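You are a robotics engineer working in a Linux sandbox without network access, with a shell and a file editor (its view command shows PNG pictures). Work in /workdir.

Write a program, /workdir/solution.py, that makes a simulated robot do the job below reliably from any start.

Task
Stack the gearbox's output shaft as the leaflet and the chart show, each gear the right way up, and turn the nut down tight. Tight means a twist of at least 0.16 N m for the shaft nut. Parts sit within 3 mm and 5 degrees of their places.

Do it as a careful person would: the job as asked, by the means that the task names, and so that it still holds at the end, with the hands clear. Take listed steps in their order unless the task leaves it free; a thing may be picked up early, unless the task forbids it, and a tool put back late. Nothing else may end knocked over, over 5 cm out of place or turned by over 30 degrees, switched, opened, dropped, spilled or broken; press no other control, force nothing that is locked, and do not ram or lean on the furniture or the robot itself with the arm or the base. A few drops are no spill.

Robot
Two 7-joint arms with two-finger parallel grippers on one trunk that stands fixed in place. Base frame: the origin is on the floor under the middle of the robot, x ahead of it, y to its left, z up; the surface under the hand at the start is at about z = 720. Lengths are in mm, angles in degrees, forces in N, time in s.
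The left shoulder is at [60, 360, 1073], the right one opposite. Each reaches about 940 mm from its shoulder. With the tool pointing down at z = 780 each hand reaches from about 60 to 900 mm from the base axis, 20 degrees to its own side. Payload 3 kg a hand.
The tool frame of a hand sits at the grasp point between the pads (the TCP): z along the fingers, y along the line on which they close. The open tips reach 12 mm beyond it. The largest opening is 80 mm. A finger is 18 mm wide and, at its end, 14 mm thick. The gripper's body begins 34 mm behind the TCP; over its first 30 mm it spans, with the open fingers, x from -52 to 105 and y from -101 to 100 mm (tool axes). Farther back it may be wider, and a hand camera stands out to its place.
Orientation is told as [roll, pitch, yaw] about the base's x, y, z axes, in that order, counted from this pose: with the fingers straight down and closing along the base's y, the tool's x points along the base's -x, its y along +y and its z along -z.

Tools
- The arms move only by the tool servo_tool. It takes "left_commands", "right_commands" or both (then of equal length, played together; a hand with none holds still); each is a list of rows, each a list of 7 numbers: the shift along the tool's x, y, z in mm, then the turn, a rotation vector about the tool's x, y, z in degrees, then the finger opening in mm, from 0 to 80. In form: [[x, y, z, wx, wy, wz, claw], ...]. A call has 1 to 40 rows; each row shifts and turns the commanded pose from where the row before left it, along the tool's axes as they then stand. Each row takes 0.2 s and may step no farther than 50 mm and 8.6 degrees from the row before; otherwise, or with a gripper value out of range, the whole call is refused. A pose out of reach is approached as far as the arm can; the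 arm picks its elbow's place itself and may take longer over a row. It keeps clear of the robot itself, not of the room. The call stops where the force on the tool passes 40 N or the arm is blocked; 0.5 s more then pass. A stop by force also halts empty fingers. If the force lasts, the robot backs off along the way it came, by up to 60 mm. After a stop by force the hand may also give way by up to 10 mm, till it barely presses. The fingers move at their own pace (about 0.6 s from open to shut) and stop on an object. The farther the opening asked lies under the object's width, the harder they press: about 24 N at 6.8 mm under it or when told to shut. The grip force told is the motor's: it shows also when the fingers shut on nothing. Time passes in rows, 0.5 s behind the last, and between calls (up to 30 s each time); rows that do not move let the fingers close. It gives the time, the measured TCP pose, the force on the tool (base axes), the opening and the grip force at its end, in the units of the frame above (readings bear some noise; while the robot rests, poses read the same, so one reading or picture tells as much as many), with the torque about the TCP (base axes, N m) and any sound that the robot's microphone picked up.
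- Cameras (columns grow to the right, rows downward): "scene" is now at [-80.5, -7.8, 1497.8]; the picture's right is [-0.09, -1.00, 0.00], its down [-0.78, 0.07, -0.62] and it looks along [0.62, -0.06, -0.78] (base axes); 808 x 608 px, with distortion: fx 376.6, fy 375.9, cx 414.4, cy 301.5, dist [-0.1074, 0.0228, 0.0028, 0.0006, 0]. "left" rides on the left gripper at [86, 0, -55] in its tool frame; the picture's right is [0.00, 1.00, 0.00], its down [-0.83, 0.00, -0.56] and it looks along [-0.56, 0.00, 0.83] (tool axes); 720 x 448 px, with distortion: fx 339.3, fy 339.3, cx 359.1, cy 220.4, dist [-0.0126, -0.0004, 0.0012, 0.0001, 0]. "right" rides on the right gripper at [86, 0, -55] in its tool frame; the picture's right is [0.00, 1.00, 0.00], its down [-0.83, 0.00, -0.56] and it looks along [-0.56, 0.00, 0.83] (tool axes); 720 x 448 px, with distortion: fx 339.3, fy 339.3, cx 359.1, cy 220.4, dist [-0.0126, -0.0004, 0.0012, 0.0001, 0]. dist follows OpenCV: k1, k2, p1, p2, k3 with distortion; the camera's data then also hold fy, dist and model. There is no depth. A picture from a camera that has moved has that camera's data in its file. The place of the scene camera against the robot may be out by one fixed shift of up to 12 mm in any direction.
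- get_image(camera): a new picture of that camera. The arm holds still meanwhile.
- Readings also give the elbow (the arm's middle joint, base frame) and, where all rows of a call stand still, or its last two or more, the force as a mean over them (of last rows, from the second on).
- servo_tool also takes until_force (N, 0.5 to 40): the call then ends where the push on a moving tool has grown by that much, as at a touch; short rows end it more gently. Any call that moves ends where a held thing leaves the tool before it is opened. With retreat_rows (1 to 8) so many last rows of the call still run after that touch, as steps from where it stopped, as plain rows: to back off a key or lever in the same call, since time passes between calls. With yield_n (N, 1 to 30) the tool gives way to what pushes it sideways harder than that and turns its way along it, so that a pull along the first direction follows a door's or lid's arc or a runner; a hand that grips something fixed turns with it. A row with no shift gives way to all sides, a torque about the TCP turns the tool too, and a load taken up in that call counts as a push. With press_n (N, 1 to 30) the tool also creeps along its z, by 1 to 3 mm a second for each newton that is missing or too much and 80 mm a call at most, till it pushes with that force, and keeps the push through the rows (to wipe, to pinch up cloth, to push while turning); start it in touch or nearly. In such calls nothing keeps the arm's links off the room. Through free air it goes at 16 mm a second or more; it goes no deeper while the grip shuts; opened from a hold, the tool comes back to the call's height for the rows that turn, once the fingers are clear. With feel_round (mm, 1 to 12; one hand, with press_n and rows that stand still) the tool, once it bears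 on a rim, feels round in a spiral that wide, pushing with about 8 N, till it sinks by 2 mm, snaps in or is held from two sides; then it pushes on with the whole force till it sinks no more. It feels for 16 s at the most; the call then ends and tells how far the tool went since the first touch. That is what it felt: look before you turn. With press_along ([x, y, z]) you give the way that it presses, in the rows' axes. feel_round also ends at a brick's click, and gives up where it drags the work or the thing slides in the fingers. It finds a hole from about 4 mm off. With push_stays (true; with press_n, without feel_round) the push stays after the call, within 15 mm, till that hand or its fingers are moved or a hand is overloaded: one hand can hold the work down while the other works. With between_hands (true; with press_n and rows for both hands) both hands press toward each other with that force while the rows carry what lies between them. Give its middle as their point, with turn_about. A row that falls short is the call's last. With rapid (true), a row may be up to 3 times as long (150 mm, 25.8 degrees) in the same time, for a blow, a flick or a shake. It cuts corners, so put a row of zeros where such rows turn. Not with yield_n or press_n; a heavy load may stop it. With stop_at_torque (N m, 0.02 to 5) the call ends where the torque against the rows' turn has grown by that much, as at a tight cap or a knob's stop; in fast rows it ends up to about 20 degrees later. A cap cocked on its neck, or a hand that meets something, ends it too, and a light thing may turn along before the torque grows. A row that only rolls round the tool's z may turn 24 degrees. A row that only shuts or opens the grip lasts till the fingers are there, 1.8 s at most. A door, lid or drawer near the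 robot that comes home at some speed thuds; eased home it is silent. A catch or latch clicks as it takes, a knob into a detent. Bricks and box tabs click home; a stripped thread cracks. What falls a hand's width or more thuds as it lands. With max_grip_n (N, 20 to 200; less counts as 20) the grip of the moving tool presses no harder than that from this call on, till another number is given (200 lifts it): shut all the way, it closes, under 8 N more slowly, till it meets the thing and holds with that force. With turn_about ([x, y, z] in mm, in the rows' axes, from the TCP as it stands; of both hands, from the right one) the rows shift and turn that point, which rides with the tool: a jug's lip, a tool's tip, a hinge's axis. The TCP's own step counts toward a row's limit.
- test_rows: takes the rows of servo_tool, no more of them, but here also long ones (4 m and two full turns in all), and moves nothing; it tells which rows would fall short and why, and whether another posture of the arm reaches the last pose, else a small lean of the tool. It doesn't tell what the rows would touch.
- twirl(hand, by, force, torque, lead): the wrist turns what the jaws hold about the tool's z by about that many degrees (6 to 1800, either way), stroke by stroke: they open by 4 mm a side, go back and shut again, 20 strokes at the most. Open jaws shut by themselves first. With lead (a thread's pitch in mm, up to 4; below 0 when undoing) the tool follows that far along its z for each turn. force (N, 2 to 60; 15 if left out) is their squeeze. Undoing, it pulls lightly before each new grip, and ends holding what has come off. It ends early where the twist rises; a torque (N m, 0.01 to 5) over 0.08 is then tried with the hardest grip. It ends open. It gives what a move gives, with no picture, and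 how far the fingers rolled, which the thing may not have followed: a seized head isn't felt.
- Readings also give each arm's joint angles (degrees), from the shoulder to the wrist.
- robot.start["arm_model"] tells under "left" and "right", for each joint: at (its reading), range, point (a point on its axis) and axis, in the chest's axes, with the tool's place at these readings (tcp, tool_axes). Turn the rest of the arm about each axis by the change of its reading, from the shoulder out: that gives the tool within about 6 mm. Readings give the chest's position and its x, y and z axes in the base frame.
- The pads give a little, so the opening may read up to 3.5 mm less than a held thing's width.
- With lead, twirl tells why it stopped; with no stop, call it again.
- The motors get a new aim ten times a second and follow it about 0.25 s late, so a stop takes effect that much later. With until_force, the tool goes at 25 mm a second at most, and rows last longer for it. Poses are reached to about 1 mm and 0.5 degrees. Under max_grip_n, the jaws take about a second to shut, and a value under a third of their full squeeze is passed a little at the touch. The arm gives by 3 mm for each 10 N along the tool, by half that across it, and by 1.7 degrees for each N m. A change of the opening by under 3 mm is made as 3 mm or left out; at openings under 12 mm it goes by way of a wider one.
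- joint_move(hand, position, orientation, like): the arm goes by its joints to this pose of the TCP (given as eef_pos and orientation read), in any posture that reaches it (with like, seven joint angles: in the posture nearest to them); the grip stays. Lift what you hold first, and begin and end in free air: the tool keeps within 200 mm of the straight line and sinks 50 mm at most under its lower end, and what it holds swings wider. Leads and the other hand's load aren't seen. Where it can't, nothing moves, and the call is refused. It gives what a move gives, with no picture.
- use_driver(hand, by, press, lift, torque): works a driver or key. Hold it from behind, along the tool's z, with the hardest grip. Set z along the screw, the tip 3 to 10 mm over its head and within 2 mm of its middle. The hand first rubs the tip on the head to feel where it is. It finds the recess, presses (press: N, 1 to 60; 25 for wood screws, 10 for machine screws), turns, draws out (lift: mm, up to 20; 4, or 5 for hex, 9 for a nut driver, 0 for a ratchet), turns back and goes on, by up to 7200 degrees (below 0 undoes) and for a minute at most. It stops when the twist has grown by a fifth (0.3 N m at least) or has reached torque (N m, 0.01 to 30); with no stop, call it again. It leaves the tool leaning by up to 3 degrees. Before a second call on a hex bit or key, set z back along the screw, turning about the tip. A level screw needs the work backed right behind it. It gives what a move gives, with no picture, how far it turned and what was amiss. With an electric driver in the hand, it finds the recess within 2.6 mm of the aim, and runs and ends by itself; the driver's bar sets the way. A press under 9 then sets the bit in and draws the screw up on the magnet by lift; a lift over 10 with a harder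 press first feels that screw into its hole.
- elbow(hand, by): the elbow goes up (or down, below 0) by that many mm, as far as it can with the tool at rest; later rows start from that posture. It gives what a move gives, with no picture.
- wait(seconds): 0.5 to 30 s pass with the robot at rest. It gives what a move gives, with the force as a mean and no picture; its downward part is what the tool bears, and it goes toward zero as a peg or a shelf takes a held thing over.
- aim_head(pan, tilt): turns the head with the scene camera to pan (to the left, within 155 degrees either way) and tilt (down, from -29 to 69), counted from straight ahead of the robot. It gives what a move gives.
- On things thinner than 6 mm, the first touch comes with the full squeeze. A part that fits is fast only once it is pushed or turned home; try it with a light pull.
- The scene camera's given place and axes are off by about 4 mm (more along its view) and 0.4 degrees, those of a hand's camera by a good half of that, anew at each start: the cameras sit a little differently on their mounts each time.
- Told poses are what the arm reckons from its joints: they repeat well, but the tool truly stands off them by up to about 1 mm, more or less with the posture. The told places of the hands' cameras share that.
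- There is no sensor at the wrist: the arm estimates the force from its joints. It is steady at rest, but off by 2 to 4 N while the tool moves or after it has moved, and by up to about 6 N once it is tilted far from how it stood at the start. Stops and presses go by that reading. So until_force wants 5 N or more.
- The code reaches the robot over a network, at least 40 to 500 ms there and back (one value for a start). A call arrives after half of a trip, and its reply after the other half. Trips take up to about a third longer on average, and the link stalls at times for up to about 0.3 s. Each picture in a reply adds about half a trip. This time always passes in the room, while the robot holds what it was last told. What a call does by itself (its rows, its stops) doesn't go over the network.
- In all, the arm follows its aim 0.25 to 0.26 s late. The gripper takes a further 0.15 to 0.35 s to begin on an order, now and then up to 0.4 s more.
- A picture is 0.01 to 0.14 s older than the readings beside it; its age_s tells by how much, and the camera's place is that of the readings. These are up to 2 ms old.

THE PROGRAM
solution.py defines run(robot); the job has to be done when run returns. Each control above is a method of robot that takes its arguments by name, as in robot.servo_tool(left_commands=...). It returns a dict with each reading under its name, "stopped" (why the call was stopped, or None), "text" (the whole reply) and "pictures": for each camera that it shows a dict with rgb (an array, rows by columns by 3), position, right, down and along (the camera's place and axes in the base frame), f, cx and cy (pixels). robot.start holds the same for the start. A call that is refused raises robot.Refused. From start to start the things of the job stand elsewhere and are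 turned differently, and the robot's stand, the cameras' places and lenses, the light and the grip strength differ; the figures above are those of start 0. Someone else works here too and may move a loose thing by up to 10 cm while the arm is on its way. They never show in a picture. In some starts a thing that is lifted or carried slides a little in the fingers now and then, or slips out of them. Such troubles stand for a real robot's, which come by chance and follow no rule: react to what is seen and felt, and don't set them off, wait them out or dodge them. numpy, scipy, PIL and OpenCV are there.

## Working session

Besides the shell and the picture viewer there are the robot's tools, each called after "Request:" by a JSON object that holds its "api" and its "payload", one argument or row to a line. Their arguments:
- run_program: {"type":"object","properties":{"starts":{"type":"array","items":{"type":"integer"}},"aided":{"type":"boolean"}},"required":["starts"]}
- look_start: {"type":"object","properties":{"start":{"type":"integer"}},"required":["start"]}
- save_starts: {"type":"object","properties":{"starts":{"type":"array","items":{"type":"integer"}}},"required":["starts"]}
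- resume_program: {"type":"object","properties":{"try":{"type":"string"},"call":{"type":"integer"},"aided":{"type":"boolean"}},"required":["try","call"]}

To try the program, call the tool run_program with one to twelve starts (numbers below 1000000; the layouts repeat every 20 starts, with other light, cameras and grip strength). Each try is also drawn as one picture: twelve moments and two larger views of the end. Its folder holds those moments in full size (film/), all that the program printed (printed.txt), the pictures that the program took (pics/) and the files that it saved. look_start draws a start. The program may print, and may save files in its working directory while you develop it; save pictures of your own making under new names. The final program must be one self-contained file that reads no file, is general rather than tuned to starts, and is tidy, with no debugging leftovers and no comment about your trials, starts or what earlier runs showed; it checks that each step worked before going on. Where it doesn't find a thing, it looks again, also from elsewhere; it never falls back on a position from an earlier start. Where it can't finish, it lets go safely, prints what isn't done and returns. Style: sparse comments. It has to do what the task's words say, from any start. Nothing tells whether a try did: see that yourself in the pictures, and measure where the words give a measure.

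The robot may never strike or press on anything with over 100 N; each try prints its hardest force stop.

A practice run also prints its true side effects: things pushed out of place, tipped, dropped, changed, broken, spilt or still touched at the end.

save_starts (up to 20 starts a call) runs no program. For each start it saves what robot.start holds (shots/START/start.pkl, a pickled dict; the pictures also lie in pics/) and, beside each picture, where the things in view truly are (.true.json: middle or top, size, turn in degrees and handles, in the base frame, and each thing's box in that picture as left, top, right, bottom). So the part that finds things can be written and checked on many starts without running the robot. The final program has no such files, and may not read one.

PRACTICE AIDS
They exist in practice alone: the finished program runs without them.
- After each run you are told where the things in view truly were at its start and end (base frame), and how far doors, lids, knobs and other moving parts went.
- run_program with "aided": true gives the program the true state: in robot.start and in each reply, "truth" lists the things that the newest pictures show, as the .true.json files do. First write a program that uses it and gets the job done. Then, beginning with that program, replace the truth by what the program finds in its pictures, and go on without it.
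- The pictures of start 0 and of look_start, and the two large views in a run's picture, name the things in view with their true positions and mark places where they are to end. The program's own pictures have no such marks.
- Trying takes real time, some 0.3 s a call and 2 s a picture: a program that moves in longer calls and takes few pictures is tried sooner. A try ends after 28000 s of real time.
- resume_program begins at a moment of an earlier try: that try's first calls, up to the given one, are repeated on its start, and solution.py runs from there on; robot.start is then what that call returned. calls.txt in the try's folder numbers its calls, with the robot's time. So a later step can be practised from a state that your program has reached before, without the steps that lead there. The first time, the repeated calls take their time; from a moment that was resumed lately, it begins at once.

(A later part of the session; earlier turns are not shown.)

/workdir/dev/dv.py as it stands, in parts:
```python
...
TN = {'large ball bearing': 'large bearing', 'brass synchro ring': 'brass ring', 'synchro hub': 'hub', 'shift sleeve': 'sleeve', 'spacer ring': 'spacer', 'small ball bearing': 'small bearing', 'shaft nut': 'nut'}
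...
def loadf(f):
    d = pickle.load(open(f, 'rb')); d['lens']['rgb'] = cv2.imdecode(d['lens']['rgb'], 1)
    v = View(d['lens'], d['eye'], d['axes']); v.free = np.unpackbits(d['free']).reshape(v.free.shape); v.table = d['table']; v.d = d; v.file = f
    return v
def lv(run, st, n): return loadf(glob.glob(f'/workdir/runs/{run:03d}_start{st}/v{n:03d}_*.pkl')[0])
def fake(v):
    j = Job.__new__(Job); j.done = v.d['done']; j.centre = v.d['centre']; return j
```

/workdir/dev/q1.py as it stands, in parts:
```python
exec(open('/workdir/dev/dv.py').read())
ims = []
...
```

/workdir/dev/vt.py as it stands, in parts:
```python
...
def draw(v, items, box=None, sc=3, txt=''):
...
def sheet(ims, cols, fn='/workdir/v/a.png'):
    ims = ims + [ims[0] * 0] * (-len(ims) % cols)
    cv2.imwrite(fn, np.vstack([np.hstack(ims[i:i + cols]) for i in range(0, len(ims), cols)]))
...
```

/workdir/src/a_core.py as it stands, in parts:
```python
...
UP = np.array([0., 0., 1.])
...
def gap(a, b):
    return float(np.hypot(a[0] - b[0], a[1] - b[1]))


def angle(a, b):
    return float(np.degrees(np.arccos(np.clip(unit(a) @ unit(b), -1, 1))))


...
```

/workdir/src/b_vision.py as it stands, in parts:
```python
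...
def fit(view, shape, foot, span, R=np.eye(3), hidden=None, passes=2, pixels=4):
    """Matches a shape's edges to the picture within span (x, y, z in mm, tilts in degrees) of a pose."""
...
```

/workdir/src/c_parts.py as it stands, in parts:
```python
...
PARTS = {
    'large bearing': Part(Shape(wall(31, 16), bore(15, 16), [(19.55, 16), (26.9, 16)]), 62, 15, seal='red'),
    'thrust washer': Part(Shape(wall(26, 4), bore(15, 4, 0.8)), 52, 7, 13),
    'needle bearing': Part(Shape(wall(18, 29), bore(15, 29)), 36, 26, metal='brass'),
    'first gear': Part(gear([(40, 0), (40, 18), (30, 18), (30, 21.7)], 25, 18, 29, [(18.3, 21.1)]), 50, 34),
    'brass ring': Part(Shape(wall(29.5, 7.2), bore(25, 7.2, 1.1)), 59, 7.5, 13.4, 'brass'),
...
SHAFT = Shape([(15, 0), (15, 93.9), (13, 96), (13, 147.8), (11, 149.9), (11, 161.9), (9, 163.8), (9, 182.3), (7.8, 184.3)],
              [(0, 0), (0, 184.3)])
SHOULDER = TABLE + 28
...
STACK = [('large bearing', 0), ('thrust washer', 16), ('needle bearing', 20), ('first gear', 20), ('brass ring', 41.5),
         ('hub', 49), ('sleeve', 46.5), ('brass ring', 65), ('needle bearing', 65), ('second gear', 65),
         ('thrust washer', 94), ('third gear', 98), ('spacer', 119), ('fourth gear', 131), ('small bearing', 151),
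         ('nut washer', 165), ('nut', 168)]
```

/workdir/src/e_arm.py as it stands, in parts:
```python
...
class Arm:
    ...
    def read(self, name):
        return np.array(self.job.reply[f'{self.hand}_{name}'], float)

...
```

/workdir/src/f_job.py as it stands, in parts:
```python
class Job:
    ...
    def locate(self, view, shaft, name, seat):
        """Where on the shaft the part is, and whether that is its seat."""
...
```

```bash
cd /workdir && cat src/f_job.py
```

```text
class Job:
    def __init__(self, robot):
        self.robot, self.reply = robot, robot.start
        self.rng = np.random.default_rng(0)
        self.arms = [Arm(self, hand) for hand in HANDS]
        self.centre = self.stands = None
        self.loose, self.boards = [], []
        self.done = self.setbacks = 0

    def give_way(self, arm):
        for other in self.arms:
            if other is not arm:
                other.park()

    # Finding things

    def find_shaft(self):
        self.centre = find_plate(View(self.robot.start['pictures']['scene']))
        for pan, tilt in ((0, 50), (20, 45), (-20, 45)):
            if self.centre is not None:
                return
            self.give_way(None)
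            self.reply = self.robot.aim_head(pan=pan, tilt=tilt)
            self.centre = find_plate(View(self.robot.get_image(camera='scene')['pictures']['scene']))
        if self.centre is None:
            raise Trouble('the shaft was not found')

    def calibrate(self, arm):
        """Views of the bare shaft give the camera's place on the hand, and the shaft's place for this arm."""
        self.give_way(arm)
        arm.swing(at(self.centre, CRUISE), DOWN, arm.kin.upright(arm.hand, self.centre))
        arm.posture = arm.read('joint angles')
        view = arm.view()
        found = max((fit(view, SHAFT, at(self.centre + [x, y], SHOULDER), [9, 9, 3, 0.5, 0.5])
                     for x in (-16, 0, 16) for y in (-16, 0, 16)), key=lambda f: f.score)
        top, shots = found.foot + SHAFT.height * found.R[:, 2], []
        for yaw, z in ((0, 25), (50, 25), (-50, 25), (0, 10), (0, -8)):
            if found.score < 0.2:
                raise Trouble('the shaft was not seen clearly')
            arm.line(at(top, TIP + z), attitude(yaw))
            p, R = arm.pose
            found = fit(arm.view(), SHAFT, top - SHAFT.height * UP, [4, 4, 4, 0.8, 0.8], passes=3)
            shots.append((p, R, R.T @ (found.foot + 140 * found.R[:, 2] - p) - arm.eye, R.T @ found.R[:, 2]))
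        p, R, ray, lean = map(np.array, zip(*shots))
        level = Rot.from_rotvec(np.cross(lean, R[:, 2]).mean(0)).as_matrix()
        marks = p + np.einsum('nij,nj->ni', R, arm.eye + ray @ level.T)
        rise = SHOULDER + 140 - marks[:, 2].mean()
        terms = np.concatenate([np.c_[-Q[:2, :2], np.eye(2)] for Q in R])
        shift = np.r_[np.linalg.lstsq(terms, marks[:, :2].ravel(), rcond=None)[0][:2], -rise]
        arm.eye, arm.lens_axes = arm.eye + shift, arm.lens_axes @ level.T
        marks += R @ shift
        arm.shaft = marks[[0, 3, 4]].mean(0) - 140 * UP
        log('cal', arm.hand, shift, np.degrees(Rot.from_matrix(level).as_rotvec()), arm.shaft, (marks - arm.shaft - 140 * UP).round(2).tolist(), found.score)
        self.centre = arm.shaft[:2]
        arm.rise(CRUISE)

    def overlook(self, arm, y):
        eye = np.array([max(self.centre[0] - 150, 340), y, TABLE + 380])
        slant = np.degrees(np.arctan2(self.centre[0] + np.array([-230, 230]) - eye[0], 380)).mean()
        R = attitude(0, 32 - slant)
        p = eye - R @ arm.eye
        self.give_way(arm)
        if arm.claw < 80:
            arm.grip(80)
        arm.swing(p, R, arm.kin.upright(arm.hand, p))
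        return arm.view()

    def sweep(self, arm, shift=0):
        return [self.overlook(arm, self.centre[1] + SIDE[arm.hand] * (y + shift)) for y in (110, 270, 430)]

    def take_stock(self, views, first):
        """Matches the parts from this step on to what lies on the table."""
        self.stands = self.stands or stand_foot(views, self.centre)
        spots = [s for s in round_spots(views, self.centre, (260, 680), 34)
                 if s[0] < np.interp(s[1], *self.stands) and (abs(s - self.centre) > [40, 55]).any()]
        names = [name for name, _ in STACK[first:]]
        rated = [rate_spot(views, s) for s in spots[:len(names) + 6]]
        merits = np.array([[r[name][0] for r in rated] for name in names]).reshape(len(names), -1)
        self.loose = []
        for i, j in zip(*linear_sum_assignment(-merits)):
            if merits[i, j] > 2:
                place = rated[j][names[i]][1]
                self.loose.append(describe(best_views(views, place)[0], names[i], place))
        self.boards += [thing for thing in self.loose if thing.rest]
        log('stock', len(self.loose), len(names), merits.max(1))

    def relief(self, stacked, without=None):
        """The table with so many parts on the shaft; with None, the shaft is left out."""
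        relief = Relief(self.stands)
        relief.add_block(self.centre, (50, 69), TABLE + 14)
        relief.add_block(self.centre, (25, 48), SHOULDER - 3)
        if stacked is not None:
            for r, z in SHAFT.outer:
                relief.add_disc(self.centre, r + 1, SHOULDER + z)
            for name, seat in STACK[:stacked]:
                for r, z in PARTS[name].shape.outer:
                    relief.add_disc(self.centre, r + 2, SHOULDER + seat + z)
        for thing in self.loose:
            shape = PARTS[thing.name].shape
            if thing is not without:
                relief.add_disc(thing.place, shape.radius + 2, TABLE + thing.rest + shape.height)
        for thing in [] if without and without.rest else self.boards:
            relief.add_block(thing.place, (55, 28), TABLE + thing.rest, thing.yaw)
        return relief

    # Picking up and setting down

    def plan_pick(self, thing, stacked):
        relief, plans = self.relief(stacked, thing), []
        for arm in self.arms:
            across = -SIDE[arm.hand] * thing.place[1]
            options = []
            for (yaw, height, cost), pitch, elbow in product(grasps(thing), (0, -13, 13, -26, 26), (0, -30, 30)):
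                yaw = (yaw + 180) % 360 - 180
                cost += abs(yaw) / 120 + 6 * (pitch != 0) + abs(pitch) / 6 + abs(elbow) / 40 + across / 400 + self.rng.uniform(0, self.setbacks)
                options.append((at(thing.place, TABLE + thing.rest + height + abs(pitch) / 8), attitude(yaw, pitch), cost,
                                arm.kin.upright(arm.hand, thing.place, yaw) + [-elbow, 0, elbow, 0, 0, 0, 0]))
            p, R, cost, seeds = map(np.array, zip(*options))
            if across < 220:
                plans.append(arm.plan(relief, p, R, cost, min(80, PARTS[thing.name].width + 10), seeds))
        return min(plans, key=lambda plan: plan.cost)

    def pick(self, thing, plan):
        name, part = thing.name, PARTS[thing.name]
        cost, arm, p, R, q = plan
        if cost == np.inf:
            raise Trouble(f'the {name} is out of reach')
        log('plan', name, thing.place - self.centre, arm.hand, cost, Rot.from_matrix(R @ DOWN).as_euler('xyz', degrees=True), q.round())
        self.give_way(arm)
        arm.swing(at(p, CRUISE), R, q)
        arm.claw = min(80, part.width + 10)
        arm.rise(TABLE + 90)
        view = arm.view()
        rated = rate_spot([view], thing.place)
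        log('look', [(n, round(rated[n][0], 1)) for n in sorted(rated, key=lambda n: -rated[n][0])[:2]], rated[name][1] - thing.place)
        if rated[name][0] < max(2, 0.9 * max(merit for merit, _ in rated.values())):
            raise Trouble(f'the {name} is not where it was')
        self.loose = [t for t in self.loose if t is not thing]
        seen = describe(view, name, rated[name][1])
        if name == 'nut':
            R = turn([0, 0, (seen.yaw - thing.yaw + 30) % 60 - 30]) @ R
        p = at(seen.place, p[2])
        room = arm.plan(self.relief(self.done, seen), p[None], R[None], np.zeros(1), arm.claw, arm.read('joint angles'))
        if room.cost == np.inf or seen.rest != thing.rest:
            raise Trouble(f'the {name} cannot be taken as planned')
        arm.line(at(p, TABLE + seen.rest + part.shape.height + 18), R, step=25)
        if arm.line(p, step=5, until_force=12):
            raise Trouble(f'the fingers met something beside the {name}')
        arm.grip(0)
        log('grip', arm.read('opening'), arm.read('grasp_force'), arm.read('force'), arm.pose[0] - p, arm.read('joint angles'))
        arm.hold = Hold(name, R.T @ (at(seen.place, TABLE + seen.rest) - p), R.T)
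        arm.check_hold()
        arm.rise(p[2] + 30, step=15)
        arm.rise(CARRY)
        return arm

    def fetch(self, name):
        things = sorted((t for t in self.loose if t.name == name), key=lambda t: gap(t.place, self.centre))
        for thing in things:
            plan = self.plan_pick(thing, self.done)
            if plan.cost < np.inf or thing is things[-1]:
                return self.pick(thing, plan)
        raise Trouble(f'no {name} was found')

    def set_aside(self, arm):
        """Sets the held part down where there is room all round."""
        relief = self.relief(self.done)
        x, y = np.moveaxis(relief.grid - self.centre, -1, 0)
        merit = np.minimum(cv2.distanceTransform((relief.height <= TABLE).astype(np.uint8), cv2.DIST_L2, 5) * relief.STEP, 80)
        merit -= 0.03 * np.hypot(x, y) + 0.3 * np.maximum(abs(relief.grid[..., 0] - 520) - 130, 0)
        merit[(abs(x) > 140) | (abs(y) > 450) | (np.hypot(x, y) < 175) | (SIDE[arm.hand] * relief.grid[..., 1] < -100)] = -np.inf
        spot = relief.grid[np.unravel_index(merit.argmax(), merit.shape)]
        p, R = arm.pose_for(at(spot, TABLE))
        log('aside', arm.hold.name, spot - self.centre, merit.max())
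        arm.swing(at(p, CARRY), R, arm.kin.upright(arm.hand, p))
        arm.line(p + 16 * UP, step=35)
        arm.line(p - 4 * UP, step=2, until_force=7)
        self.loose.append(Loose(arm.hold.name, spot, 0, 0.))
        arm.grip(PARTS[arm.hold.name].width + 10)
        arm.rise(CRUISE)

    def clear_ahead(self):
        """Moves away the parts that the growing stack would put out of reach."""
        waiting = sorted(self.loose, key=lambda t: gap(t.place, self.centre))
        for step, (name, _) in enumerate(STACK):
            thing = next((t for t in waiting if t.name == name), None)
            waiting = [t for t in waiting if t is not thing]
            if thing and not thing.rest and gap(thing.place, self.centre) < 170:
                now = self.plan_pick(thing, self.done)
                if self.plan_pick(thing, step).cost > now.cost + 4:
                    self.set_aside(self.pick(thing, now))

    # Putting on

    def hidden(self, view, shaft):
        """A test for the points that the shaft and the top of the stack hide."""
        solids = [(SHAFT, 0)] + [(PARTS[name].shape, seat) for name, seat in STACK[:self.done][-3:]]
        return lambda points: np.any([shape.hides(points - shaft - (z - 0.7) * UP, view.eye - shaft - (z - 0.7) * UP)
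                                      for shape, z in solids], 0)

    def measure_hold(self, arm, span):
        arm.check_hold()
        (name, foot, axes), view, (p, R) = arm.hold, arm.view(), arm.pose
        found = fit(view, PARTS[name].shape, p + R @ foot, span, R @ axes, self.hidden(view, arm.shaft), passes=3)
        log('hold', R.T @ (found.foot - p) - foot, (R.T @ found.R)[:2, 2] * 57.3, found.score)
        arm.hold = Hold(name, R.T @ (found.foot - p), R.T @ found.R)

    def thread(self, arm, name, seat):
        """Lowers the held part over the shaft as far as the hand can go."""
        def pose(z):
            p, R = arm.pose_for(at(arm.shaft, z))
            return at(p, max(p[2], TIP - 29.5, SHOULDER + seat + 13.5)), R

        bore = PARTS[name].shape.bore
        arm.swing(at(arm.shaft, CARRY), DOWN, arm.posture)
        arm.line(*pose(TIP + 14))
        self.measure_hold(arm, [5, 2, 6, 2, 6])
        if bore < 12:
            arm.line(*pose(TIP + 2))
            arm.settle(arm.hold.foot, arm.shaft)
        else:
            arm.line(*pose(TIP + 5))
        if name == 'nut':
            arm.line(*pose(TIP - 8), step=1.5, until_force=6)
        elif name == 'small bearing':
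            arm.line(*pose(SHOULDER + seat + 4), step=3, until_force=10)
        elif not arm.line(*pose(SHOULDER + seat + 1.5), step=5, until_force=10) and bore > 15:
            self.measure_hold(arm, [3, 1, 4, 1, 4])
            arm.settle(arm.hold.foot, arm.shaft)
        log('release', self.reply['stopped'], arm.pose[0] + arm.pose[1] @ arm.hold.foot - arm.shaft, arm.read('force'))

    def locate(self, view, shaft, name, seat):
        """Where on the shaft the part is, and whether that is its seat."""
        shape, hidden = PARTS[name].shape, self.hidden(view, shaft)
        play, tilt = min(shape.bore - 12, 7) if shape.bore > 16 else 2, 15 if shape.height < 8 else 8
        fits = [fit(view, shape, shaft + z * UP, [play, play, 7, tilt, tilt], hidden=hidden)
                for z in np.arange(seat + 4, 182, 12)]
        home = fit(view, shape, shaft + seat * UP, [1, 1, 2, 1, 1], hidden=hidden)
        found = max(fits + [home], key=lambda f: f.score * (1.5 if f.foot[2] > shaft[2] + seat + 40 else 1.07 if f is home else 1))
        log('scan', np.array([f.score for f in fits + [home]]), found.foot - shaft - seat * UP, angle(found.R[:, 2], UP))
        return found, gap(found.foot, shaft) < 1.5 and found.foot[2] - shaft[2] < seat + 3.5 and angle(found.R[:, 2], UP) < 4

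    def push(self, arm, end):
        """Pushes straight down to end, or till the force is firm."""
        rest = arm.read('force')[2]
        for _ in range(60):
            p, force = arm.pose[0], arm.read('force')[2] - rest
            log('push', p - end, arm.aim[0] - end, arm.read('force'), arm.read('moment'), near(self))
            if force > 30 or p[2] < end[2] - 3:
                break
            if arm.line(arm.aim[0] + at(0.5 * (end - p), -np.clip((33 - force) / 2.5, 1, 8)), step=3, until_force=40):
                break
        arm.line(arm.pose[0] + 10 * UP, step=10)

    def come_sideways(self, z):
        """Turns a hand toward the shaft from the side where it has most room down to height z."""
        relief, plans = self.relief(None), []
        for arm in self.arms:
            R = np.repeat([attitude(yaw, 75) for yaw in range(0, 360, 10)], 10, 0)
            p = at(self.centre, z) - 8 * unit(R[:, :, 2] * [1, 1, 0])
            seeds = arm.posture + self.rng.uniform(-1, 1, (len(R), 7)) * [40, 20, 40, 20, 150, 50, 130] + [0, 25, 0, 0, 0, 20, -45]
            seeds = arm.kin.inverse(p, R, seeds)[0]
            cost = np.linalg.norm(seeds - arm.posture, axis=1) / 100 + self.rng.uniform(0, self.setbacks, len(R))
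            plans.append(arm.plan(relief, p, R, cost, 80, seeds))
        return min(plans, key=lambda plan: plan.cost)

    def seat_sideways(self, name, seat):
        """Presses the large bearing home, or brings a part that hangs or lies askew onto the shaft's axis."""
        part = PARTS[name]
        height = part.shape.height + 11.8 if part.shape.bore < 16 else max(part.grip, 14.5)
        cost, arm, _, R, q = self.come_sideways(SHOULDER + seat + height)
        if cost == np.inf:
            raise Trouble('the shaft cannot be reached from the side')
        log('side', arm.hand, cost, Rot.from_matrix(R @ DOWN).as_euler('xyz', degrees=True), q.round())
        back, shaft = -unit(R[:, 2] * [1, 1, 0]), arm.shaft
        self.give_way(arm)
        arm.swing(at(shaft, CRUISE + 50) + 60 * back, R, q)
        for shift in (0, -2, 2, -4, 4, None):
            arm.claw = 80
            arm.line(at(shaft, max(TIP - 45, SHOULDER + seat + height + 20)) + 60 * back, step=30)
            view = arm.view()
            bare = fit(view, SHAFT, shaft, [4, 4, 3, 0.7, 0.7], hidden=lambda points: points[:, 2] < SHOULDER + seat + 50, passes=3)
            shaft = bare.foot + 130 * (bare.R[:, 2] - UP)
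            log('sideshaft', shaft - arm.shaft, bare.R[:2, 2] * 57.3, bare.score, arm.read('joint angles'))
            found, seated = self.locate(view, shaft, name, seat)
            if seated or shift is None:
                break
            if part.shape.bore < 16:
                # A wedged part is pushed at its high side.
                high = 0 if part.seal else -0.5 * part.shape.radius * unit(found.R[:, 2] * [1, 1, 0]) @ back
                end = at(shaft, SHOULDER + seat if part.seal else max(found.foot[2] - 10, SHOULDER + seat))
                end += height * UP + (9.3 + shift + high) * back
                arm.line(at(end, found.foot[2] + height + 11), step=20)
                arm.grip(2 * part.shape.bore + (8 if part.seal else 3))
                self.push(arm, end)
            else:
                middle = found.foot + part.shape.height / 2 * (found.R[:, 2] - UP)
                arm.line(middle + 4 * back + (part.shape.height + 22) * UP, step=20)
                arm.line(middle + 4 * back + height * UP, step=4, until_force=8)
                point = R.T @ (middle - arm.pose[0]) * [1, 0, 1]
                arm.grip(0)
                log('nudge', arm.read('opening'), arm.read('force'), near(self))
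                for _ in range(2):
                    p, Q = arm.pose
                    arm.line(arm.aim[0] + at(shaft - p - Q @ point, 1), step=1.5, until_force=15)
                log('nudged', arm.read('force'), near(self))
                arm.grip(part.width + 10)
                arm.rise(arm.aim[0][2] + 25, step=15)
        arm.line(at(shaft, CRUISE + 50) + 60 * back)
        arm.park()
        if not seated:
            raise Trouble(f'the {name} does not go home')

    def tighten(self, arm, seat):
        shape, foot = PARTS['nut'].shape, at(arm.shaft, TIP - 4)
        for _ in range(12):
            self.reply = self.robot.twirl(hand=arm.hand, by=720, lead=1.5, torque=TORQUE)
            arm.aim, arm.claw, arm.hold, stop = arm.pose, float(arm.read('opening')), None, self.reply['stopped']
            log('twirl', self.reply['text'].split('\n')[-4:], arm.pose[0] - arm.shaft, arm.read('orientation'), arm.read('force'), near(self))
            view = arm.view()
            found = fit(view, shape, foot, [1.5, 1.5, 6, 2, 2], hidden=self.hidden(view, arm.shaft), passes=3)
            foot = at(arm.shaft, found.foot[2])
            log('nut', found.foot - arm.shaft - seat * UP, found.score)
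            if stop and 'torque' in stop:
                if foot[2] > SHOULDER + seat + 2.5:
                    raise Trouble('the nut binds above its seat')
                return
            arm.line(foot + 16.5 * UP, step=3)
        raise Trouble('the nut does not get tight')

    def add(self, name, seat):
        arm = self.fetch(name)
        if angle(arm.hold.axes[:, 2], -UP) > 8:
            self.set_aside(arm)
            arm = self.pick(self.loose[-1], self.plan_pick(self.loose[-1], self.done))
        self.thread(arm, name, seat)
        if name == 'nut':
            self.tighten(arm, seat)
            arm.rise(CRUISE)
            return
        arm.grip(80)
        if name == 'small bearing':
            arm.line(at(arm.shaft, TIP + 14), DOWN)
            arm.grip(26)
            self.push(arm, arm.shaft + (seat + PARTS[name].shape.height + 12) * UP)
            arm.grip(80)
        seated = self.locate(arm.view(), arm.shaft, name, seat)[1]
        log('SEAT', name, seated, near(self))
        arm.rise(CRUISE)
        if not seated:
            self.seat_sideways(name, seat)

    def back_off(self):
        for arm in self.arms:
            arm.aim = p, R = arm.pose
            if arm.hold and arm.read('opening') < PARTS[arm.hold.name].width - 4:
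                arm.hold = None
            if not arm.hold:
                arm.grip(min(80, arm.read('opening') + 8))
            if p[2] < CRUISE - 10:
                if R[2, 2] > -0.5:
                    arm.line(p + 10 * UP - 60 * unit(R[:, 2] * [1, 1, 0]), step=15)
                arm.rise(CRUISE, step=25)
            if arm.hold:
                self.set_aside(arm)

    def work(self):
        self.find_shaft()
        views = []
        for arm in self.arms:
            self.calibrate(arm)
            views += self.sweep(arm)
        self.take_stock(views, 0)
        self.clear_ahead()
        while self.done < len(STACK):
            try:
                if self.setbacks:
                    self.take_stock([v for arm in self.arms for v in self.sweep(arm)], self.done)
                self.add(*STACK[self.done])
                self.done, self.setbacks = self.done + 1, 0
            except (Trouble, self.robot.Refused) as trouble:
                log('TROUBLE', trouble)
                self.setbacks += 1
                if self.setbacks > 2:
                    raise
                self.back_off()


def run(robot):
    job = Job(robot)
    try:
        job.work()
    except (Trouble, robot.Refused) as trouble:
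        print(f'Stopped: {trouble}. Not done:', ', '.join(name for name, _ in STACK[job.done:]))
        job.back_off()
    job.give_way(None)
```

```bash
cd /workdir && cat dev/build.py dev/devtail.py dev/cheat.py dev/dv.py dev/ed.py dev/lg dev/m.py; ls runs; ls runs/011_*/ | head -40; nproc; free -g
```

```text
#!/usr/bin/env python3
import glob, sys, re
s = ''.join(open(f).read() for f in sorted(glob.glob('/workdir/src/*.py')))
if 'final' in sys.argv:
    s = ''.join(l for l in s.splitlines(True) if not re.match(r'\s*log\(', l))
else:
    s += open('/workdir/dev/devtail.py').read()
    for f in sys.argv[1:]: s += open(f).read()
open('/workdir/solution.py', 'w').write(s)
compile(s, 'solution.py', 'exec'); print(len(s.splitlines()), 'lines')


# ---- development aids
import pickle, time, traceback
np.set_printoptions(suppress=True, linewidth=220, precision=2)
DEV = {'job': None, 'n': 0, 'truth': {}}
def log(*a):
    j = DEV['job']
    s = ' '.join(f'{x:.2f}' if isinstance(x, (float, np.floating)) else str(x) for x in a).replace('np.float64', '')
    with open('log.txt', 'a') as f: f.write(f"[{j.reply['time']:.0f} v{DEV['n']}] {s}\n")
    if a[0] in ('TROUBLE',): print(f"{j.reply['time']:.0f} step {j.done}", s[:150])
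def near(j):
    ts = [t for t in j.reply.get('truth') or [] if gap(t['centre'], j.centre) < 25]
    return [(t['name'][:10], (np.array(t['centre'][:2]) - j.centre).round().tolist(), t['centre'][2] - t['size'][2] / 2 - SHOULDER, t['tilt']) for t in sorted(ts, key=lambda t: -t['centre'][2])[:2]]
_init, _view = Job.__init__, Arm.view
def _i(self, robot):
    DEV['job'] = self; _init(self, robot)
def _v(self, *a, **k):
    v = _view(self, *a, **k); DEV['n'] += 1
    tag = traceback.extract_stack()[-2].name
    lens = dict(v.lens); lens['rgb'] = cv2.imencode('.png', lens['rgb'])[1]
    pickle.dump(dict(lens=lens, eye=v.eye, axes=v.axes, free=np.packbits(v.free), table=v.table, pose=self.pose, shaft=self.shaft, done=self.job.done, hand=self.hand,
                     hold=self.hold and tuple(self.hold), truth=self.job.reply.get('truth'), centre=self.job.centre), open(f"v{DEV['n']:03d}_{self.job.done:02d}_{tag}.pkl", 'wb'))
    return v
Job.__init__, Arm.view = _i, _v

_locate = Job.locate
def _l(self, view, shaft, name, seat):
    found, ok = _locate(self, view, shaft, name, seat)
    TN = {'large ball bearing': 'large bearing', 'brass synchro ring': 'brass ring', 'synchro hub': 'hub', 'shift sleeve': 'sleeve', 'spacer ring': 'spacer', 'small ball bearing': 'small bearing'}
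    ts = [t for t in self.reply.get('truth') or [] if TN.get(t['name'], t['name']) == name and gap(t['centre'], self.centre) < 25]
    if not ts: return found, ok
    t = max(ts, key=lambda t: t['centre'][2]); true = abs(t['centre'][2] - t['size'][2] / 2 - SHOULDER - seat) < 1.6 and min(t['tilt'], 180 - t['tilt']) < 3 and gap(t['centre'], np.round(self.centre / 5) * 5) < 1.5
    log('JUDGE', name, 'mine', ok, 'true', true)
    return found, true
Job.locate = _l
import pickle, glob, sys, time, os
for f in sorted(glob.glob('/workdir/src/*.py')): exec(open(f).read())
np.set_printoptions(suppress=True, linewidth=200, precision=2)
exec('def draw' + open('/workdir/dev/vt.py').read().split('def draw')[1].split('NAMES')[0])
TN = {'large ball bearing': 'large bearing', 'brass synchro ring': 'brass ring', 'synchro hub': 'hub', 'shift sleeve': 'sleeve', 'spacer ring': 'spacer', 'small ball bearing': 'small bearing', 'shaft nut': 'nut'}
def log(*a): pass
def loadf(f):
    d = pickle.load(open(f, 'rb')); d['lens']['rgb'] = cv2.imdecode(d['lens']['rgb'], 1)
    v = View(d['lens'], d['eye'], d['axes']); v.free = np.unpackbits(d['free']).reshape(v.free.shape); v.table = d['table']; v.d = d; v.file = f
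    return v
def lv(run, st, n): return loadf(glob.glob(f'/workdir/runs/{run:03d}_start{st}/v{n:03d}_*.pkl')[0])
def fake(v):
    j = Job.__new__(Job); j.done = v.d['done']; j.centre = v.d['centre']; return j
def sub(f, a, b, n=1):
    p = '/workdir/' + f; s = open(p).read()
    assert s.count(a) >= 1 and (n == 0 or s.count(a) == n), (f, s.count(a), a[:60])
    open(p, 'w').write(s.replace(a, b))
def between(f, a, b, new):
    p = '/workdir/' + f; s = open(p).read(); i = s.index(a); j = s.index(b, i) if b else len(s)
    open(p, 'w').write(s[:i] + new + s[j:])
#!/bin/bash
# usage: lg run start [grep -E pattern]
grep -E "${3:-.}" /workdir/runs/$1_start$2/log.txt | tr -s ' ' | sed "s/\[ /[/g; s/ \]/]/g; s/'//g" | cut -c1-${W:-230}
#!/usr/bin/env python3
import sys, cv2, numpy as np, os
# usage: m.py out cols scale files...
out, cols, sc = sys.argv[1], int(sys.argv[2]), float(sys.argv[3])
ims=[]
for f in sys.argv[4:]:
    crop=None
    if '@' in f: f,c=f.split('@'); crop=list(map(int,c.split(',')))
    im=cv2.imread(f)
    if 'scene' not in f and 'film' not in f and not os.environ.get('NOROT'): im=im[::-1,::-1]
    if crop: im=im[crop[1]:crop[3],crop[0]:crop[2]]
    im=cv2.resize(im,None,fx=sc,fy=sc,interpolation=cv2.INTER_CUBIC if sc>1 else cv2.INTER_AREA)
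    cv2.putText(im,os.path.basename(f),(3,14),0,0.5,(0,255,255),1); ims.append(im)
H=max(i.shape[0] for i in ims); W=max(i.shape[1] for i in ims)
rows=-(-len(ims)//cols); o=np.zeros((rows*H,cols*W,3),np.uint8)
for k,i in enumerate(ims): o[k//cols*H:k//cols*H+i.shape[0],k%cols*W:k%cols*W+i.shape[1]]=i
cv2.imwrite(out,o)
002_start0
003_start0
004_start0
005_start0
006_start0
007_start0
008_start0
009_start1
009_start10
009_start12
009_start13
009_start17
009_start18
009_start19
009_start3
009_start5
009_start7
010_start0
010_start13
010_start3
010_start5
011_start0
011_start13
011_start3
011_start5
runs/011_start0/:
calls.txt
film
film.png
log.txt
pics
printed.txt
solution.py
v001_00_calibrate.pkl
v002_00_calibrate.pkl
v003_00_calibrate.pkl
v004_00_calibrate.pkl
v005_00_calibrate.pkl
v006_00_calibrate.pkl
v007_00_overlook.pkl
v008_00_overlook.pkl
v009_00_overlook.pkl
v010_00_calibrate.pkl
v011_00_calibrate.pkl
v012_00_calibrate.pkl
v013_00_calibrate.pkl
v014_00_calibrate.pkl
v015_00_calibrate.pkl
v016_00_overlook.pkl
v017_00_overlook.pkl
v018_00_overlook.pkl
v019_00_pick.pkl
v020_00_measure_hold.pkl
v021_00_measure_hold.pkl
v022_00_add.pkl
v023_00_seat_sideways.pkl
v024_00_seat_sideways.pkl
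v025_01_pick.pkl
v026_01_measure_hold.pkl
v027_01_measure_hold.pkl
v028_01_add.pkl
v029_01_seat_sideways.pkl
v030_01_seat_sideways.pkl
v031_02_pick.pkl
v032_02_pick.pkl
2
               total        used        free      shared  buff/cache   available
Mem:               3           0           3           0           0           3
Swap:              0           0           0
```

View /workdir/start0/pics/000_scene.png

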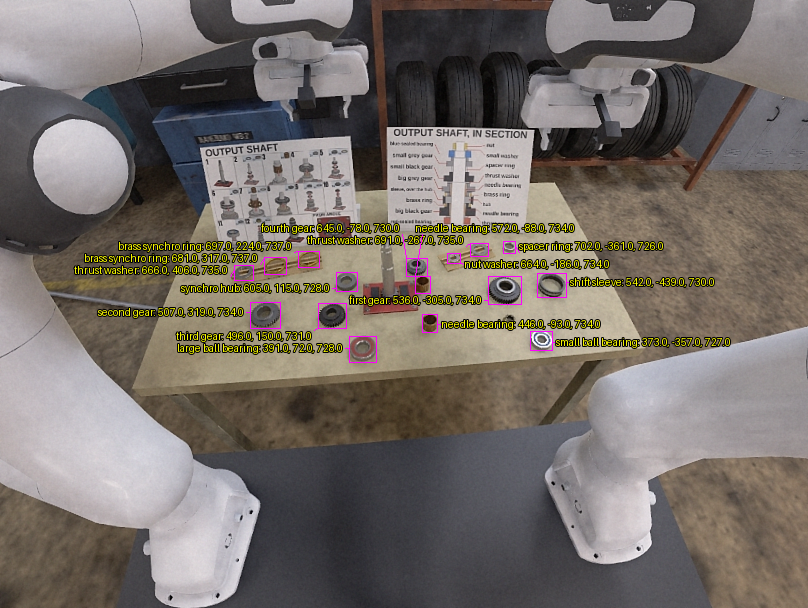

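```bash
cd /workdir && cat dev/vt.py | head -30; cat > dev/lo.py <<'EOF'
exec(open('/workdir/dev/dv.py').read())
fs = sorted(glob.glob('/workdir/runs/01[01]_*/v*_add.pkl') + glob.glob('/workdir/runs/01[01]_*/v*_seat_sideways.pkl'))
rows=[]
for f in fs:
    v = loadf(f); d = v.d; j = fake(v); name, seat = STACK[d['done']]
    ts = [t for t in d['truth'] or [] if TN.get(t['name'], t['name']) == name and gap(t['centre'], j.centre) < 25]
    if not ts: print(f, 'no truth'); continue
    t = max(ts, key=lambda t: t['centre'][2])
    shaft = d['shaft']
    if 'side' in f:
        bare = fit(v, SHAFT, shaft, [4, 4, 3, 0.7, 0.7], hidden=lambda points: points[:, 2] < SHOULDER + seat + 50, passes=3)
        shaft = bare.foot + 130 * (bare.R[:, 2] - UP)
    found, ok = j.locate(v, shaft, name, seat)
    tz = t['centre'][2] - PARTS[name].shape.height / 2 - SHOULDER - seat
    txy = np.array(t['centre'][:2]) - np.round(j.centre / 5) * 5
    true = abs(tz) < 1.6 and min(t['tilt'], 180 - t['tilt']) < 3 and np.hypot(*txy) < 1.5
    rows.append((d['done'], f"{f[14:].replace('_start','/').replace('_seat_sideways','S').replace('.pkl','')[:20]:20s} {name[:10]:10s} {'OK ' if ok==true else 'BAD'} true {int(true)} {txy} {tz:.1f} {t['tilt']} | {(found.foot - shaft - seat*UP).round(1)} {angle(found.R[:,2],UP):.1f} {found.score:.2f}"))
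for r in sorted(rows): print(r[1])
EOF
OMP_NUM_THREADS=1 timeout 550 python3 dev/lo.py | tr -s ' '
```

```text
import pickle, glob, sys, time
for f in ('a_core', 'b_vision', 'c_parts', 'd_find'): exec(open(f'/workdir/src/{f}.py').read())
np.set_printoptions(suppress=True, linewidth=200, precision=2)
CORR = {'right': [-0.71,-1.13,-1.08,-0.3,-0.14,0.17], 'left': [-2.7,1.36,1.4,0.07,-0.11,0.02]}
def which(p, l): return min(HANDS, key=lambda h: np.linalg.norm(p['position'] - l[h + '_eef_pos']))
def mask(v, tcp, R, w):
    for s in (-1, 1):
        for box in ([(x, s * (w / 2 + y), z) for x in (2, 9.5) for y, z in ((0.5, 11), (15, 11), (18, -8), (0.5, -8))],
                    [(x, s * (w / 2 + y), z) for x in (-11, 11) for y, z in ((3, -6), (16, 6), (52, -38), (10, -38))]):
            cv2.fillConvexPoly(v.free, cv2.convexHull(np.rint(v.project(tcp + np.array(box) @ R.T)).astype(np.int32)), 0)
def load(f, corr=None):
    p, l, t = pickle.load(open(f, 'rb')); h = which(p, l); v = View(p)
    if corr is None and 'start0/' in f: corr = CORR[h]
    if corr is not None:
        x = np.array(corr); v.eye = v.eye + x[:3] @ v.axes; v.axes = turn(x[3:]).T @ v.axes
    v.tcp = np.array(l[h + '_eef_pos']); v.R = attitude(*l[h + '_orientation'][::-1]); v.hand = h; v.truth = t; v.l = l
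    mask(v, v.tcp, v.R, l[h + '_opening'])
    g = level_grid(v.tcp[:2], (150, 250), 10, 720); v.table = np.median(v.colours(g)[v.sees(g)], 0)
    return v
def draw(v, items, box=None, sc=3, txt=''):
    im = cv2.resize(v.rgb[:, :, ::-1].astype(np.uint8), None, fx=sc, fy=sc, interpolation=cv2.INTER_CUBIC)
    m = cv2.resize(v.free, None, fx=sc, fy=sc, interpolation=cv2.INTER_NEAREST)
    im[cv2.morphologyEx(m, cv2.MORPH_GRADIENT, np.ones((2, 2), np.uint8)) > 0] = (255, 0, 255)
    for sh, f in items:
        P, T, W = sh.outline(f.R.T @ (v.eye - f.foot), 1.5); P = f.foot + P @ f.R.T
        for u in v.project(P[v.sees(P)]): cv2.circle(im, tuple(np.rint(((u + 0.5) * sc - 0.5) * 16).astype(int)), 12, (0, 255, 0), -1, cv2.LINE_AA, 4)
    if box is not None:
        c = v.project(items[0][1].foot + items[0][0].height * UP * 0.6) * sc; im = cv2.getRectSubPix(im, (int(box[0] * sc), int(box[1] * sc)), (float(round(c[0])), float(round(c[1]))))
    im = im[::-1, ::-1].copy(); cv2.putText(im, txt, (3, 14), 0, 0.5, (0, 255, 255), 1)
    return im
010/0/v022_00_add large bear OK true 0 [0. 0.] 86.0 2 | [-0.6 -0.4 88.1] 2.4 0.58
010/0/v023_00S large bear OK true 0 [0. 0.] 86.0 2 | [-0.8 -0.2 86.2] 2.6 0.52
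010/0/v024_00S large bear OK true 1 [0. 0.] 0.0 0 | [-1.5 0.1 1.3] 0.6 0.55
010/13/v029_00_add large bear OK true 0 [1. 0.] 91.0 171 | [-1. 0.3 92.8] 9.0 0.54
010/13/v030_00S large bear OK true 0 [1. 0.] 91.0 171 | [-0.2 0.4 90.7] 9.6 0.55
010/13/v031_00S large bear OK true 1 [0. 0.] 0.0 180 | [ 0.7 -0.7 1.5] 1.4 0.55
010/13/v032_00S large bear OK true 1 [0. 0.] 0.0 180 | [ 0.7 -0.7 1.4] 1.4 0.54
010/13/v033_00S large bear OK true 1 [0. 0.] 0.0 180 | [ 0.7 -0.7 1.4] 1.4 0.55
010/13/v034_00S large bear OK true 1 [0. 0.] 0.0 180 | [ 0.7 -0.7 1.6] 1.4 0.55
010/3/v023_00_add large bear OK true 0 [1. 0.] 93.0 9 | [-1. -0.2 94.3] 9.2 0.53
010/3/v024_00S large bear OK true 0 [1. 0.] 93.0 9 | [-0.8 -0.4 93.1] 9.4 0.49
010/3/v025_00S large bear OK true 1 [0. 0.] 0.0 0 | [-0.7 -0.3 0.8] 1.0 0.53
010/5/v029_00_add large bear OK true 0 [0. 0.] 85.0 1 | [-0.5 -0. 86.8] 0.7 0.54
010/5/v030_00S large bear OK true 0 [0. 0.] 85.0 1 | [-0.4 0.3 85.1] 0.5 0.64
010/5/v031_00S large bear OK true 1 [0. 0.] 0.0 0 | [ 0.4 -0.9 1.7] 0.4 0.62
010/5/v032_00S large bear BAD true 1 [0. 0.] 0.0 0 | [ 0.6 -1.4 2.4] 1.2 0.61
010/5/v033_00S large bear OK true 1 [0. 0.] 0.0 0 | [ 0.5 -1. 2.1] 1.7 0.61
011/0/v022_00_add large bear OK true 0 [1. 0.] 89.0 9 | [-0.9 0.3 89.9] 9.0 0.56
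011/0/v023_00S large bear OK true 0 [1. 0.] 89.0 9 | [-1.7 0.2 89.8] 9.2 0.50
011/0/v024_00S large bear BAD true 1 [0. 0.] 0.0 0 | [-1.8 0.2 0. ] 0.8 0.55
011/13/v030_00_add large bear OK true 0 [0. 0.] 85.0 2 | [-0.6 0.1 85.3] 2.0 0.58
011/13/v031_00S large bear OK true 0 [0. 0.] 85.0 2 | [-0.7 0.4 85.1] 1.8 0.52
011/13/v032_00S large bear OK true 1 [0. 0.] 0.0 0 | [ 0.7 -0.7 1. ] 1.4 0.55
011/3/v030_00_add large bear OK true 0 [1. 0.] 90.0 10 | [-0.7 -0.1 91. ] 9.5 0.53
011/3/v031_00S large bear OK true 0 [1. 0.] 90.0 10 | [-1.1 -0.4 91.4] 10.5 0.42
011/3/v032_00S large bear BAD true 1 [0. 0.] 0.0 0 | [-1.6 -0.4 1.2] 1.0 0.50
011/5/v022_00_add large bear OK true 0 [-1. 0.] 90.0 8 | [-0.1 0.1 90.4] 7.9 0.53
011/5/v023_00S large bear OK true 0 [-1. 0.] 90.0 8 | [ 0.5 0.2 89.6] 7.5 0.58
011/5/v024_00S large bear OK true 1 [0. 0.] 0.0 0 | [ 0.7 -0.7 1.6] 1.4 0.61
010/0/v028_01_add thrust was OK true 1 [0. 0.] 0.0 0 | [-0.5 0.2 0.2] 0.5 0.44
010/13/v052_01_add thrust was OK true 0 [0. 0.] 75.0 16 | [-1.1 0.2 76.2] 15.7 0.43
010/13/v053_01S thrust was OK true 0 [0. 0.] 75.0 16 | [-0.7 -0.3 73.5] 15.8 0.66
010/13/v054_01S thrust was OK true 0 [0. 0.] 75.0 16 | [-0.4 -0. 74.2] 15.9 0.66
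011/0/v028_01_add thrust was OK true 0 [1. 0.] 74.0 19 | [ 0.6 -0.1 73.3] 18.0 0.38
011/0/v029_01S thrust was OK true 0 [1. 0.] 74.0 19 | [-0.5 0.4 72.4] 21.7 0.43
011/0/v030_01S thrust was OK true 1 [0. 0.] 0.0 0 | [ 0.8 -0.5 -1.9] 1.1 0.42
011/13/v036_01_add thrust was OK true 1 [0. 0.] 0.0 0 | [-0.3 0.5 -1.7] 1.3 0.39
011/3/v036_01_add thrust was OK true 0 [ 0. -1.] 75.0 19 | [ 0.3 0.2 74.6] 19.3 0.37
011/3/v037_01S thrust was OK true 0 [ 0. -1.] 75.0 19 | [ 0.1 0.7 73.3] 18.2 0.57
011/3/v038_01S thrust was BAD true 1 [0. 0.] 0.0 0 | [ 1.4 -0.9 0. ] 2.6 0.44
011/5/v028_01_add thrust was OK true 1 [0. 0.] 0.0 0 | [-0.2 0.4 -0.9] 0.8 0.46
010/0/v033_02_add needle bea OK true 1 [0. 0.] -0.5 0 | [-0.3 0. 1.4] 1.3 0.40
011/0/v042_02_add needle bea BAD true 1 [0. 0.] -0.5 0 | [-1.5 -0.6 1.8] 1.3 0.40
011/13/v040_02_add needle bea BAD true 1 [0. 0.] -0.5 0 | [ -4.2 2.5 166.4] 9.6 0.35
011/3/v042_02_add needle bea OK true 1 [ 0. -1.] 0.5 0 | [-1. -0.3 0.9] 1.9 0.40
011/5/v032_02_add needle bea OK true 1 [0. 0.] -0.5 0 | [-0.4 0.4 -0.2] 1.8 0.40
010/0/v044_03_add first gear OK true 1 [-1. 0.] -0.5 0 | [-0.9 -0.3 2.7] 1.9 0.41
010/0/v045_03S first gear BAD true 1 [-1. 0.] -0.5 0 | [ 1.2 -1.1 3.1] 2.4 0.44
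011/0/v046_03_add first gear BAD true 1 [ 0. -1.] -0.5 0 | [-1. -1.5 2.8] 2.0 0.40
011/13/v044_03_add first gear OK true 1 [-1. 0.] -0.5 0 | [-1.1 0.2 1.3] 2.0 0.38
011/3/v046_03_add first gear BAD true 1 [1. 0.] -0.5 0 | [-1.6 -1.2 3.5] 2.0 0.37
011/5/v036_03_add first gear OK true 1 [0. 1.] -0.5 0 | [-0.5 0.2 1.1] 1.4 0.43
011/0/v050_04_add brass ring OK true 1 [ 0. -1.] -0.1 0 | [-1.1 -0.1 0.1] 2.3 0.49
011/13/v048_04_add brass ring OK true 0 [2. 0.] 3.9 10 | [-0.1 0.3 5.7] 10.0 0.42
011/13/v049_04S brass ring OK true 0 [2. 0.] 3.9 10 | [-2.2 0.9 -1.7] 2.4 0.44
011/13/v050_04S brass ring BAD true 1 [ 0. -1.] -0.1 0 | [ 1.8 -3.2 3. ] 1.5 0.46
011/3/v050_04_add brass ring OK true 1 [1. 0.] -0.1 0 | [-0.1 -0.1 0.8] 2.0 0.44
011/5/v040_04_add brass ring OK true 1 [0. 1.] -0.1 0 | [-0.3 1.3 0.9] 1.4 0.42
011/13/v054_05_add hub BAD true 1 [0. 0.] 0.0 0 | [-2.1 -0.3 1.2] 1.7 0.45
011/3/v055_05_add hub OK true 1 [0. 0.] 0.0 0 | [-1.1 0.2 0.8] 0.5 0.43
011/5/v044_05_add hub OK true 1 [0. 0.] 0.0 0 | [-0.5 -0.1 0.6] 0.4 0.46
011/13/v058_06_add sleeve OK true 1 [0. 0.] -0.5 2 | [-1. 0.2 -0.2] 1.5 0.40
011/3/v059_06_add sleeve OK true 1 [-1. 0.] -0.5 1 | [-1.2 0.3 -0. ] 0.5 0.35
011/5/v048_06_add sleeve OK true 0 [0. 0.] 6.5 6 | [-1.5 -0.9 7.2] 6.8 0.43
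011/5/v049_06S sleeve OK true 0 [0. 0.] 6.5 6 | [ 0.2 -1. 6.9] 5.9 0.46
011/5/v050_06S sleeve OK true 1 [-1. 0.] -0.5 2 | [ 0.6 -0.7 0.2] 2.1 0.46
011/13/v062_07_add brass ring OK true 1 [1. 0.] 0.4 0 | [-0.1 -0.1 1.8] 0.5 0.40
011/3/v063_07_add brass ring OK true 1 [1. 0.] 0.4 0 | [0.5 0. 1.3] 0.7 0.41
011/5/v054_07_add brass ring OK true 1 [1. 0.] 0.4 0 | [0.5 0.2 1.3] 0.9 0.40
011/13/v066_08_add needle bea OK true 1 [0. 0.] -0.5 0 | [-1.1 0.6 0.8] 2.2 0.46
011/3/v067_08_add needle bea OK true 1 [0. 0.] -0.5 0 | [ 0.1 0. -0.1] 2.2 0.44
011/5/v059_08_add needle bea OK true 1 [0. 0.] -0.5 0 | [-0.7 0.4 0.7] 2.1 0.45
011/13/v070_09_add second gea BAD true 1 [0. 1.] -0.5 0 | [-1.8 0.6 1. ] 0.6 0.32
011/3/v078_09_add second gea OK true 1 [-1. 0.] -0.5 0 | [-0.6 0. 0.2] 0.9 0.32
011/5/v063_09_add second gea OK true 1 [-1. 0.] -0.5 0 | [-1. 0.3 0.8] 1.0 0.27
011/13/v074_10_add thrust was BAD true 1 [0. 0.] 0.0 0 | [-1.7 0.1 1.2] 0.3 0.31
011/3/v082_10_add thrust was OK true 1 [0. 0.] 0.0 0 | [-1.3 0.1 1.8] 0.8 0.30
011/5/v067_10_add thrust was OK true 1 [0. 0.] 0.0 0 | [-0.8 0.2 1.9] 0.9 0.27
011/13/v077_11_add third gear OK true 1 [0. 0.] -0.5 0 | [-0.4 -0.3 0.8] 1.0 0.26
011/3/v085_11_add third gear OK true 1 [0. 0.] -0.5 0 | [-0.9 -0.1 1.9] 2.0 0.27
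011/5/v070_11_add third gear OK true 1 [0. 0.] -0.5 0 | [-0.2 -0.7 0.8] 1.4 0.23
011/13/v080_12_add spacer OK true 1 [0. 0.] 0.0 0 | [-1.1 0.2 0.2] 0.7 0.49
011/3/v088_12_add spacer OK true 1 [0. 0.] 0.0 0 | [-0.6 -0.1 0.5] 0.1 0.42
011/5/v073_12_add spacer OK true 1 [0. 0.] 0.0 0 | [-0.7 0.2 0.5] 0.5 0.50
011/13/v083_13_add fourth gea OK true 1 [0. 0.] 0.0 0 | [-0.6 0.4 0.3] 0.5 0.24
011/3/v091_13_add fourth gea OK true 1 [0. 0.] 0.0 0 | [-0.4 0.3 0.3] 0.4 0.26
011/5/v076_13_add fourth gea OK true 1 [0. 0.] 0.0 0 | [ 0.5 0.3 -0.2] 0.5 0.29
011/13/v086_14_add small bear OK true 1 [0. 0.] 0.0 0 | [-0.7 0.3 0.5] 0.1 0.50
011/3/v094_14_add small bear OK true 1 [0. 0.] 0.0 0 | [-0.6 0.4 0.4] 0.0 0.52
011/5/v080_14_add small bear OK true 1 [0. 0.] 0.0 0 | [-0.2 0.2 0. ] 0.2 0.57
011/13/v089_15_add nut washer OK true 1 [1. 0.] -0.5 0 | [-1. 0.5 0.7] 0.6 0.44
011/3/v097_15_add nut washer BAD true 1 [ 0. -1.] -0.5 0 | [-1.8 -0.3 1.5] 0.9 0.44
011/5/v083_15_add nut washer OK true 1 [0. 0.] -0.5 0 | [-1. -0.1 0.7] 0.6 0.50
```

```bash
cd /workdir && sed -n 30,36p dev/vt.py; cat > dev/lo2.py <<'EOF'
exec(open('/workdir/dev/dv.py').read())
ims=[]
for run, st, n in [(11,13,40),(11,13,48),(11,13,49),(11,13,50),(11,3,46),(11,13,54)]:
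    v = lv(run, st, n); f=v.file; d = v.d; j = fake(v); name, seat = STACK[d['done']]
    shaft = d['shaft']
    if 'side' in f:
        bare = fit(v, SHAFT, shaft, [4, 4, 3, 0.7, 0.7], hidden=lambda points: points[:, 2] < SHOULDER + seat + 50, passes=3)
        shaft = bare.foot + 130 * (bare.R[:, 2] - UP)
    found, ok = j.locate(v, shaft, name, seat)
    ims.append(draw(v, [(PARTS[name].shape, found)], (170,150) if n!=40 else (510,450), 3 if n!=40 else 1, f'{st} {n}'))
sheet(ims, 3, '/workdir/v/a.png')
EOF
OMP_NUM_THREADS=1 python3 dev/lo2.py
```

```text
    return im
def sheet(ims, cols, fn='/workdir/v/a.png'):
    ims = ims + [ims[0] * 0] * (-len(ims) % cols)
    cv2.imwrite(fn, np.vstack([np.hstack(ims[i:i + cols]) for i in range(0, len(ims), cols)]))
NAMES = {'bearing': 'large bearing', 'washer': 'thrust washer', 'needle': 'needle bearing', 'gear1': 'first gear', 'ring': 'brass ring', 'hub': 'hub', 'sleeve': 'sleeve', 'ring2': 'brass ring', 'needle2': 'needle bearing', 'gear2': 'second gear', 'washer2': 'thrust washer', 'gear3': 'third gear', 'spacer': 'spacer', 'gear4': 'fourth gear', 'small': 'small bearing', 'nutw': 'nut washer', 'nut': 'nut'}
def path(k, w): return glob.glob(f'/workdir/runs/00[48]_start0/{k}_{w}.pkl')[0]
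```

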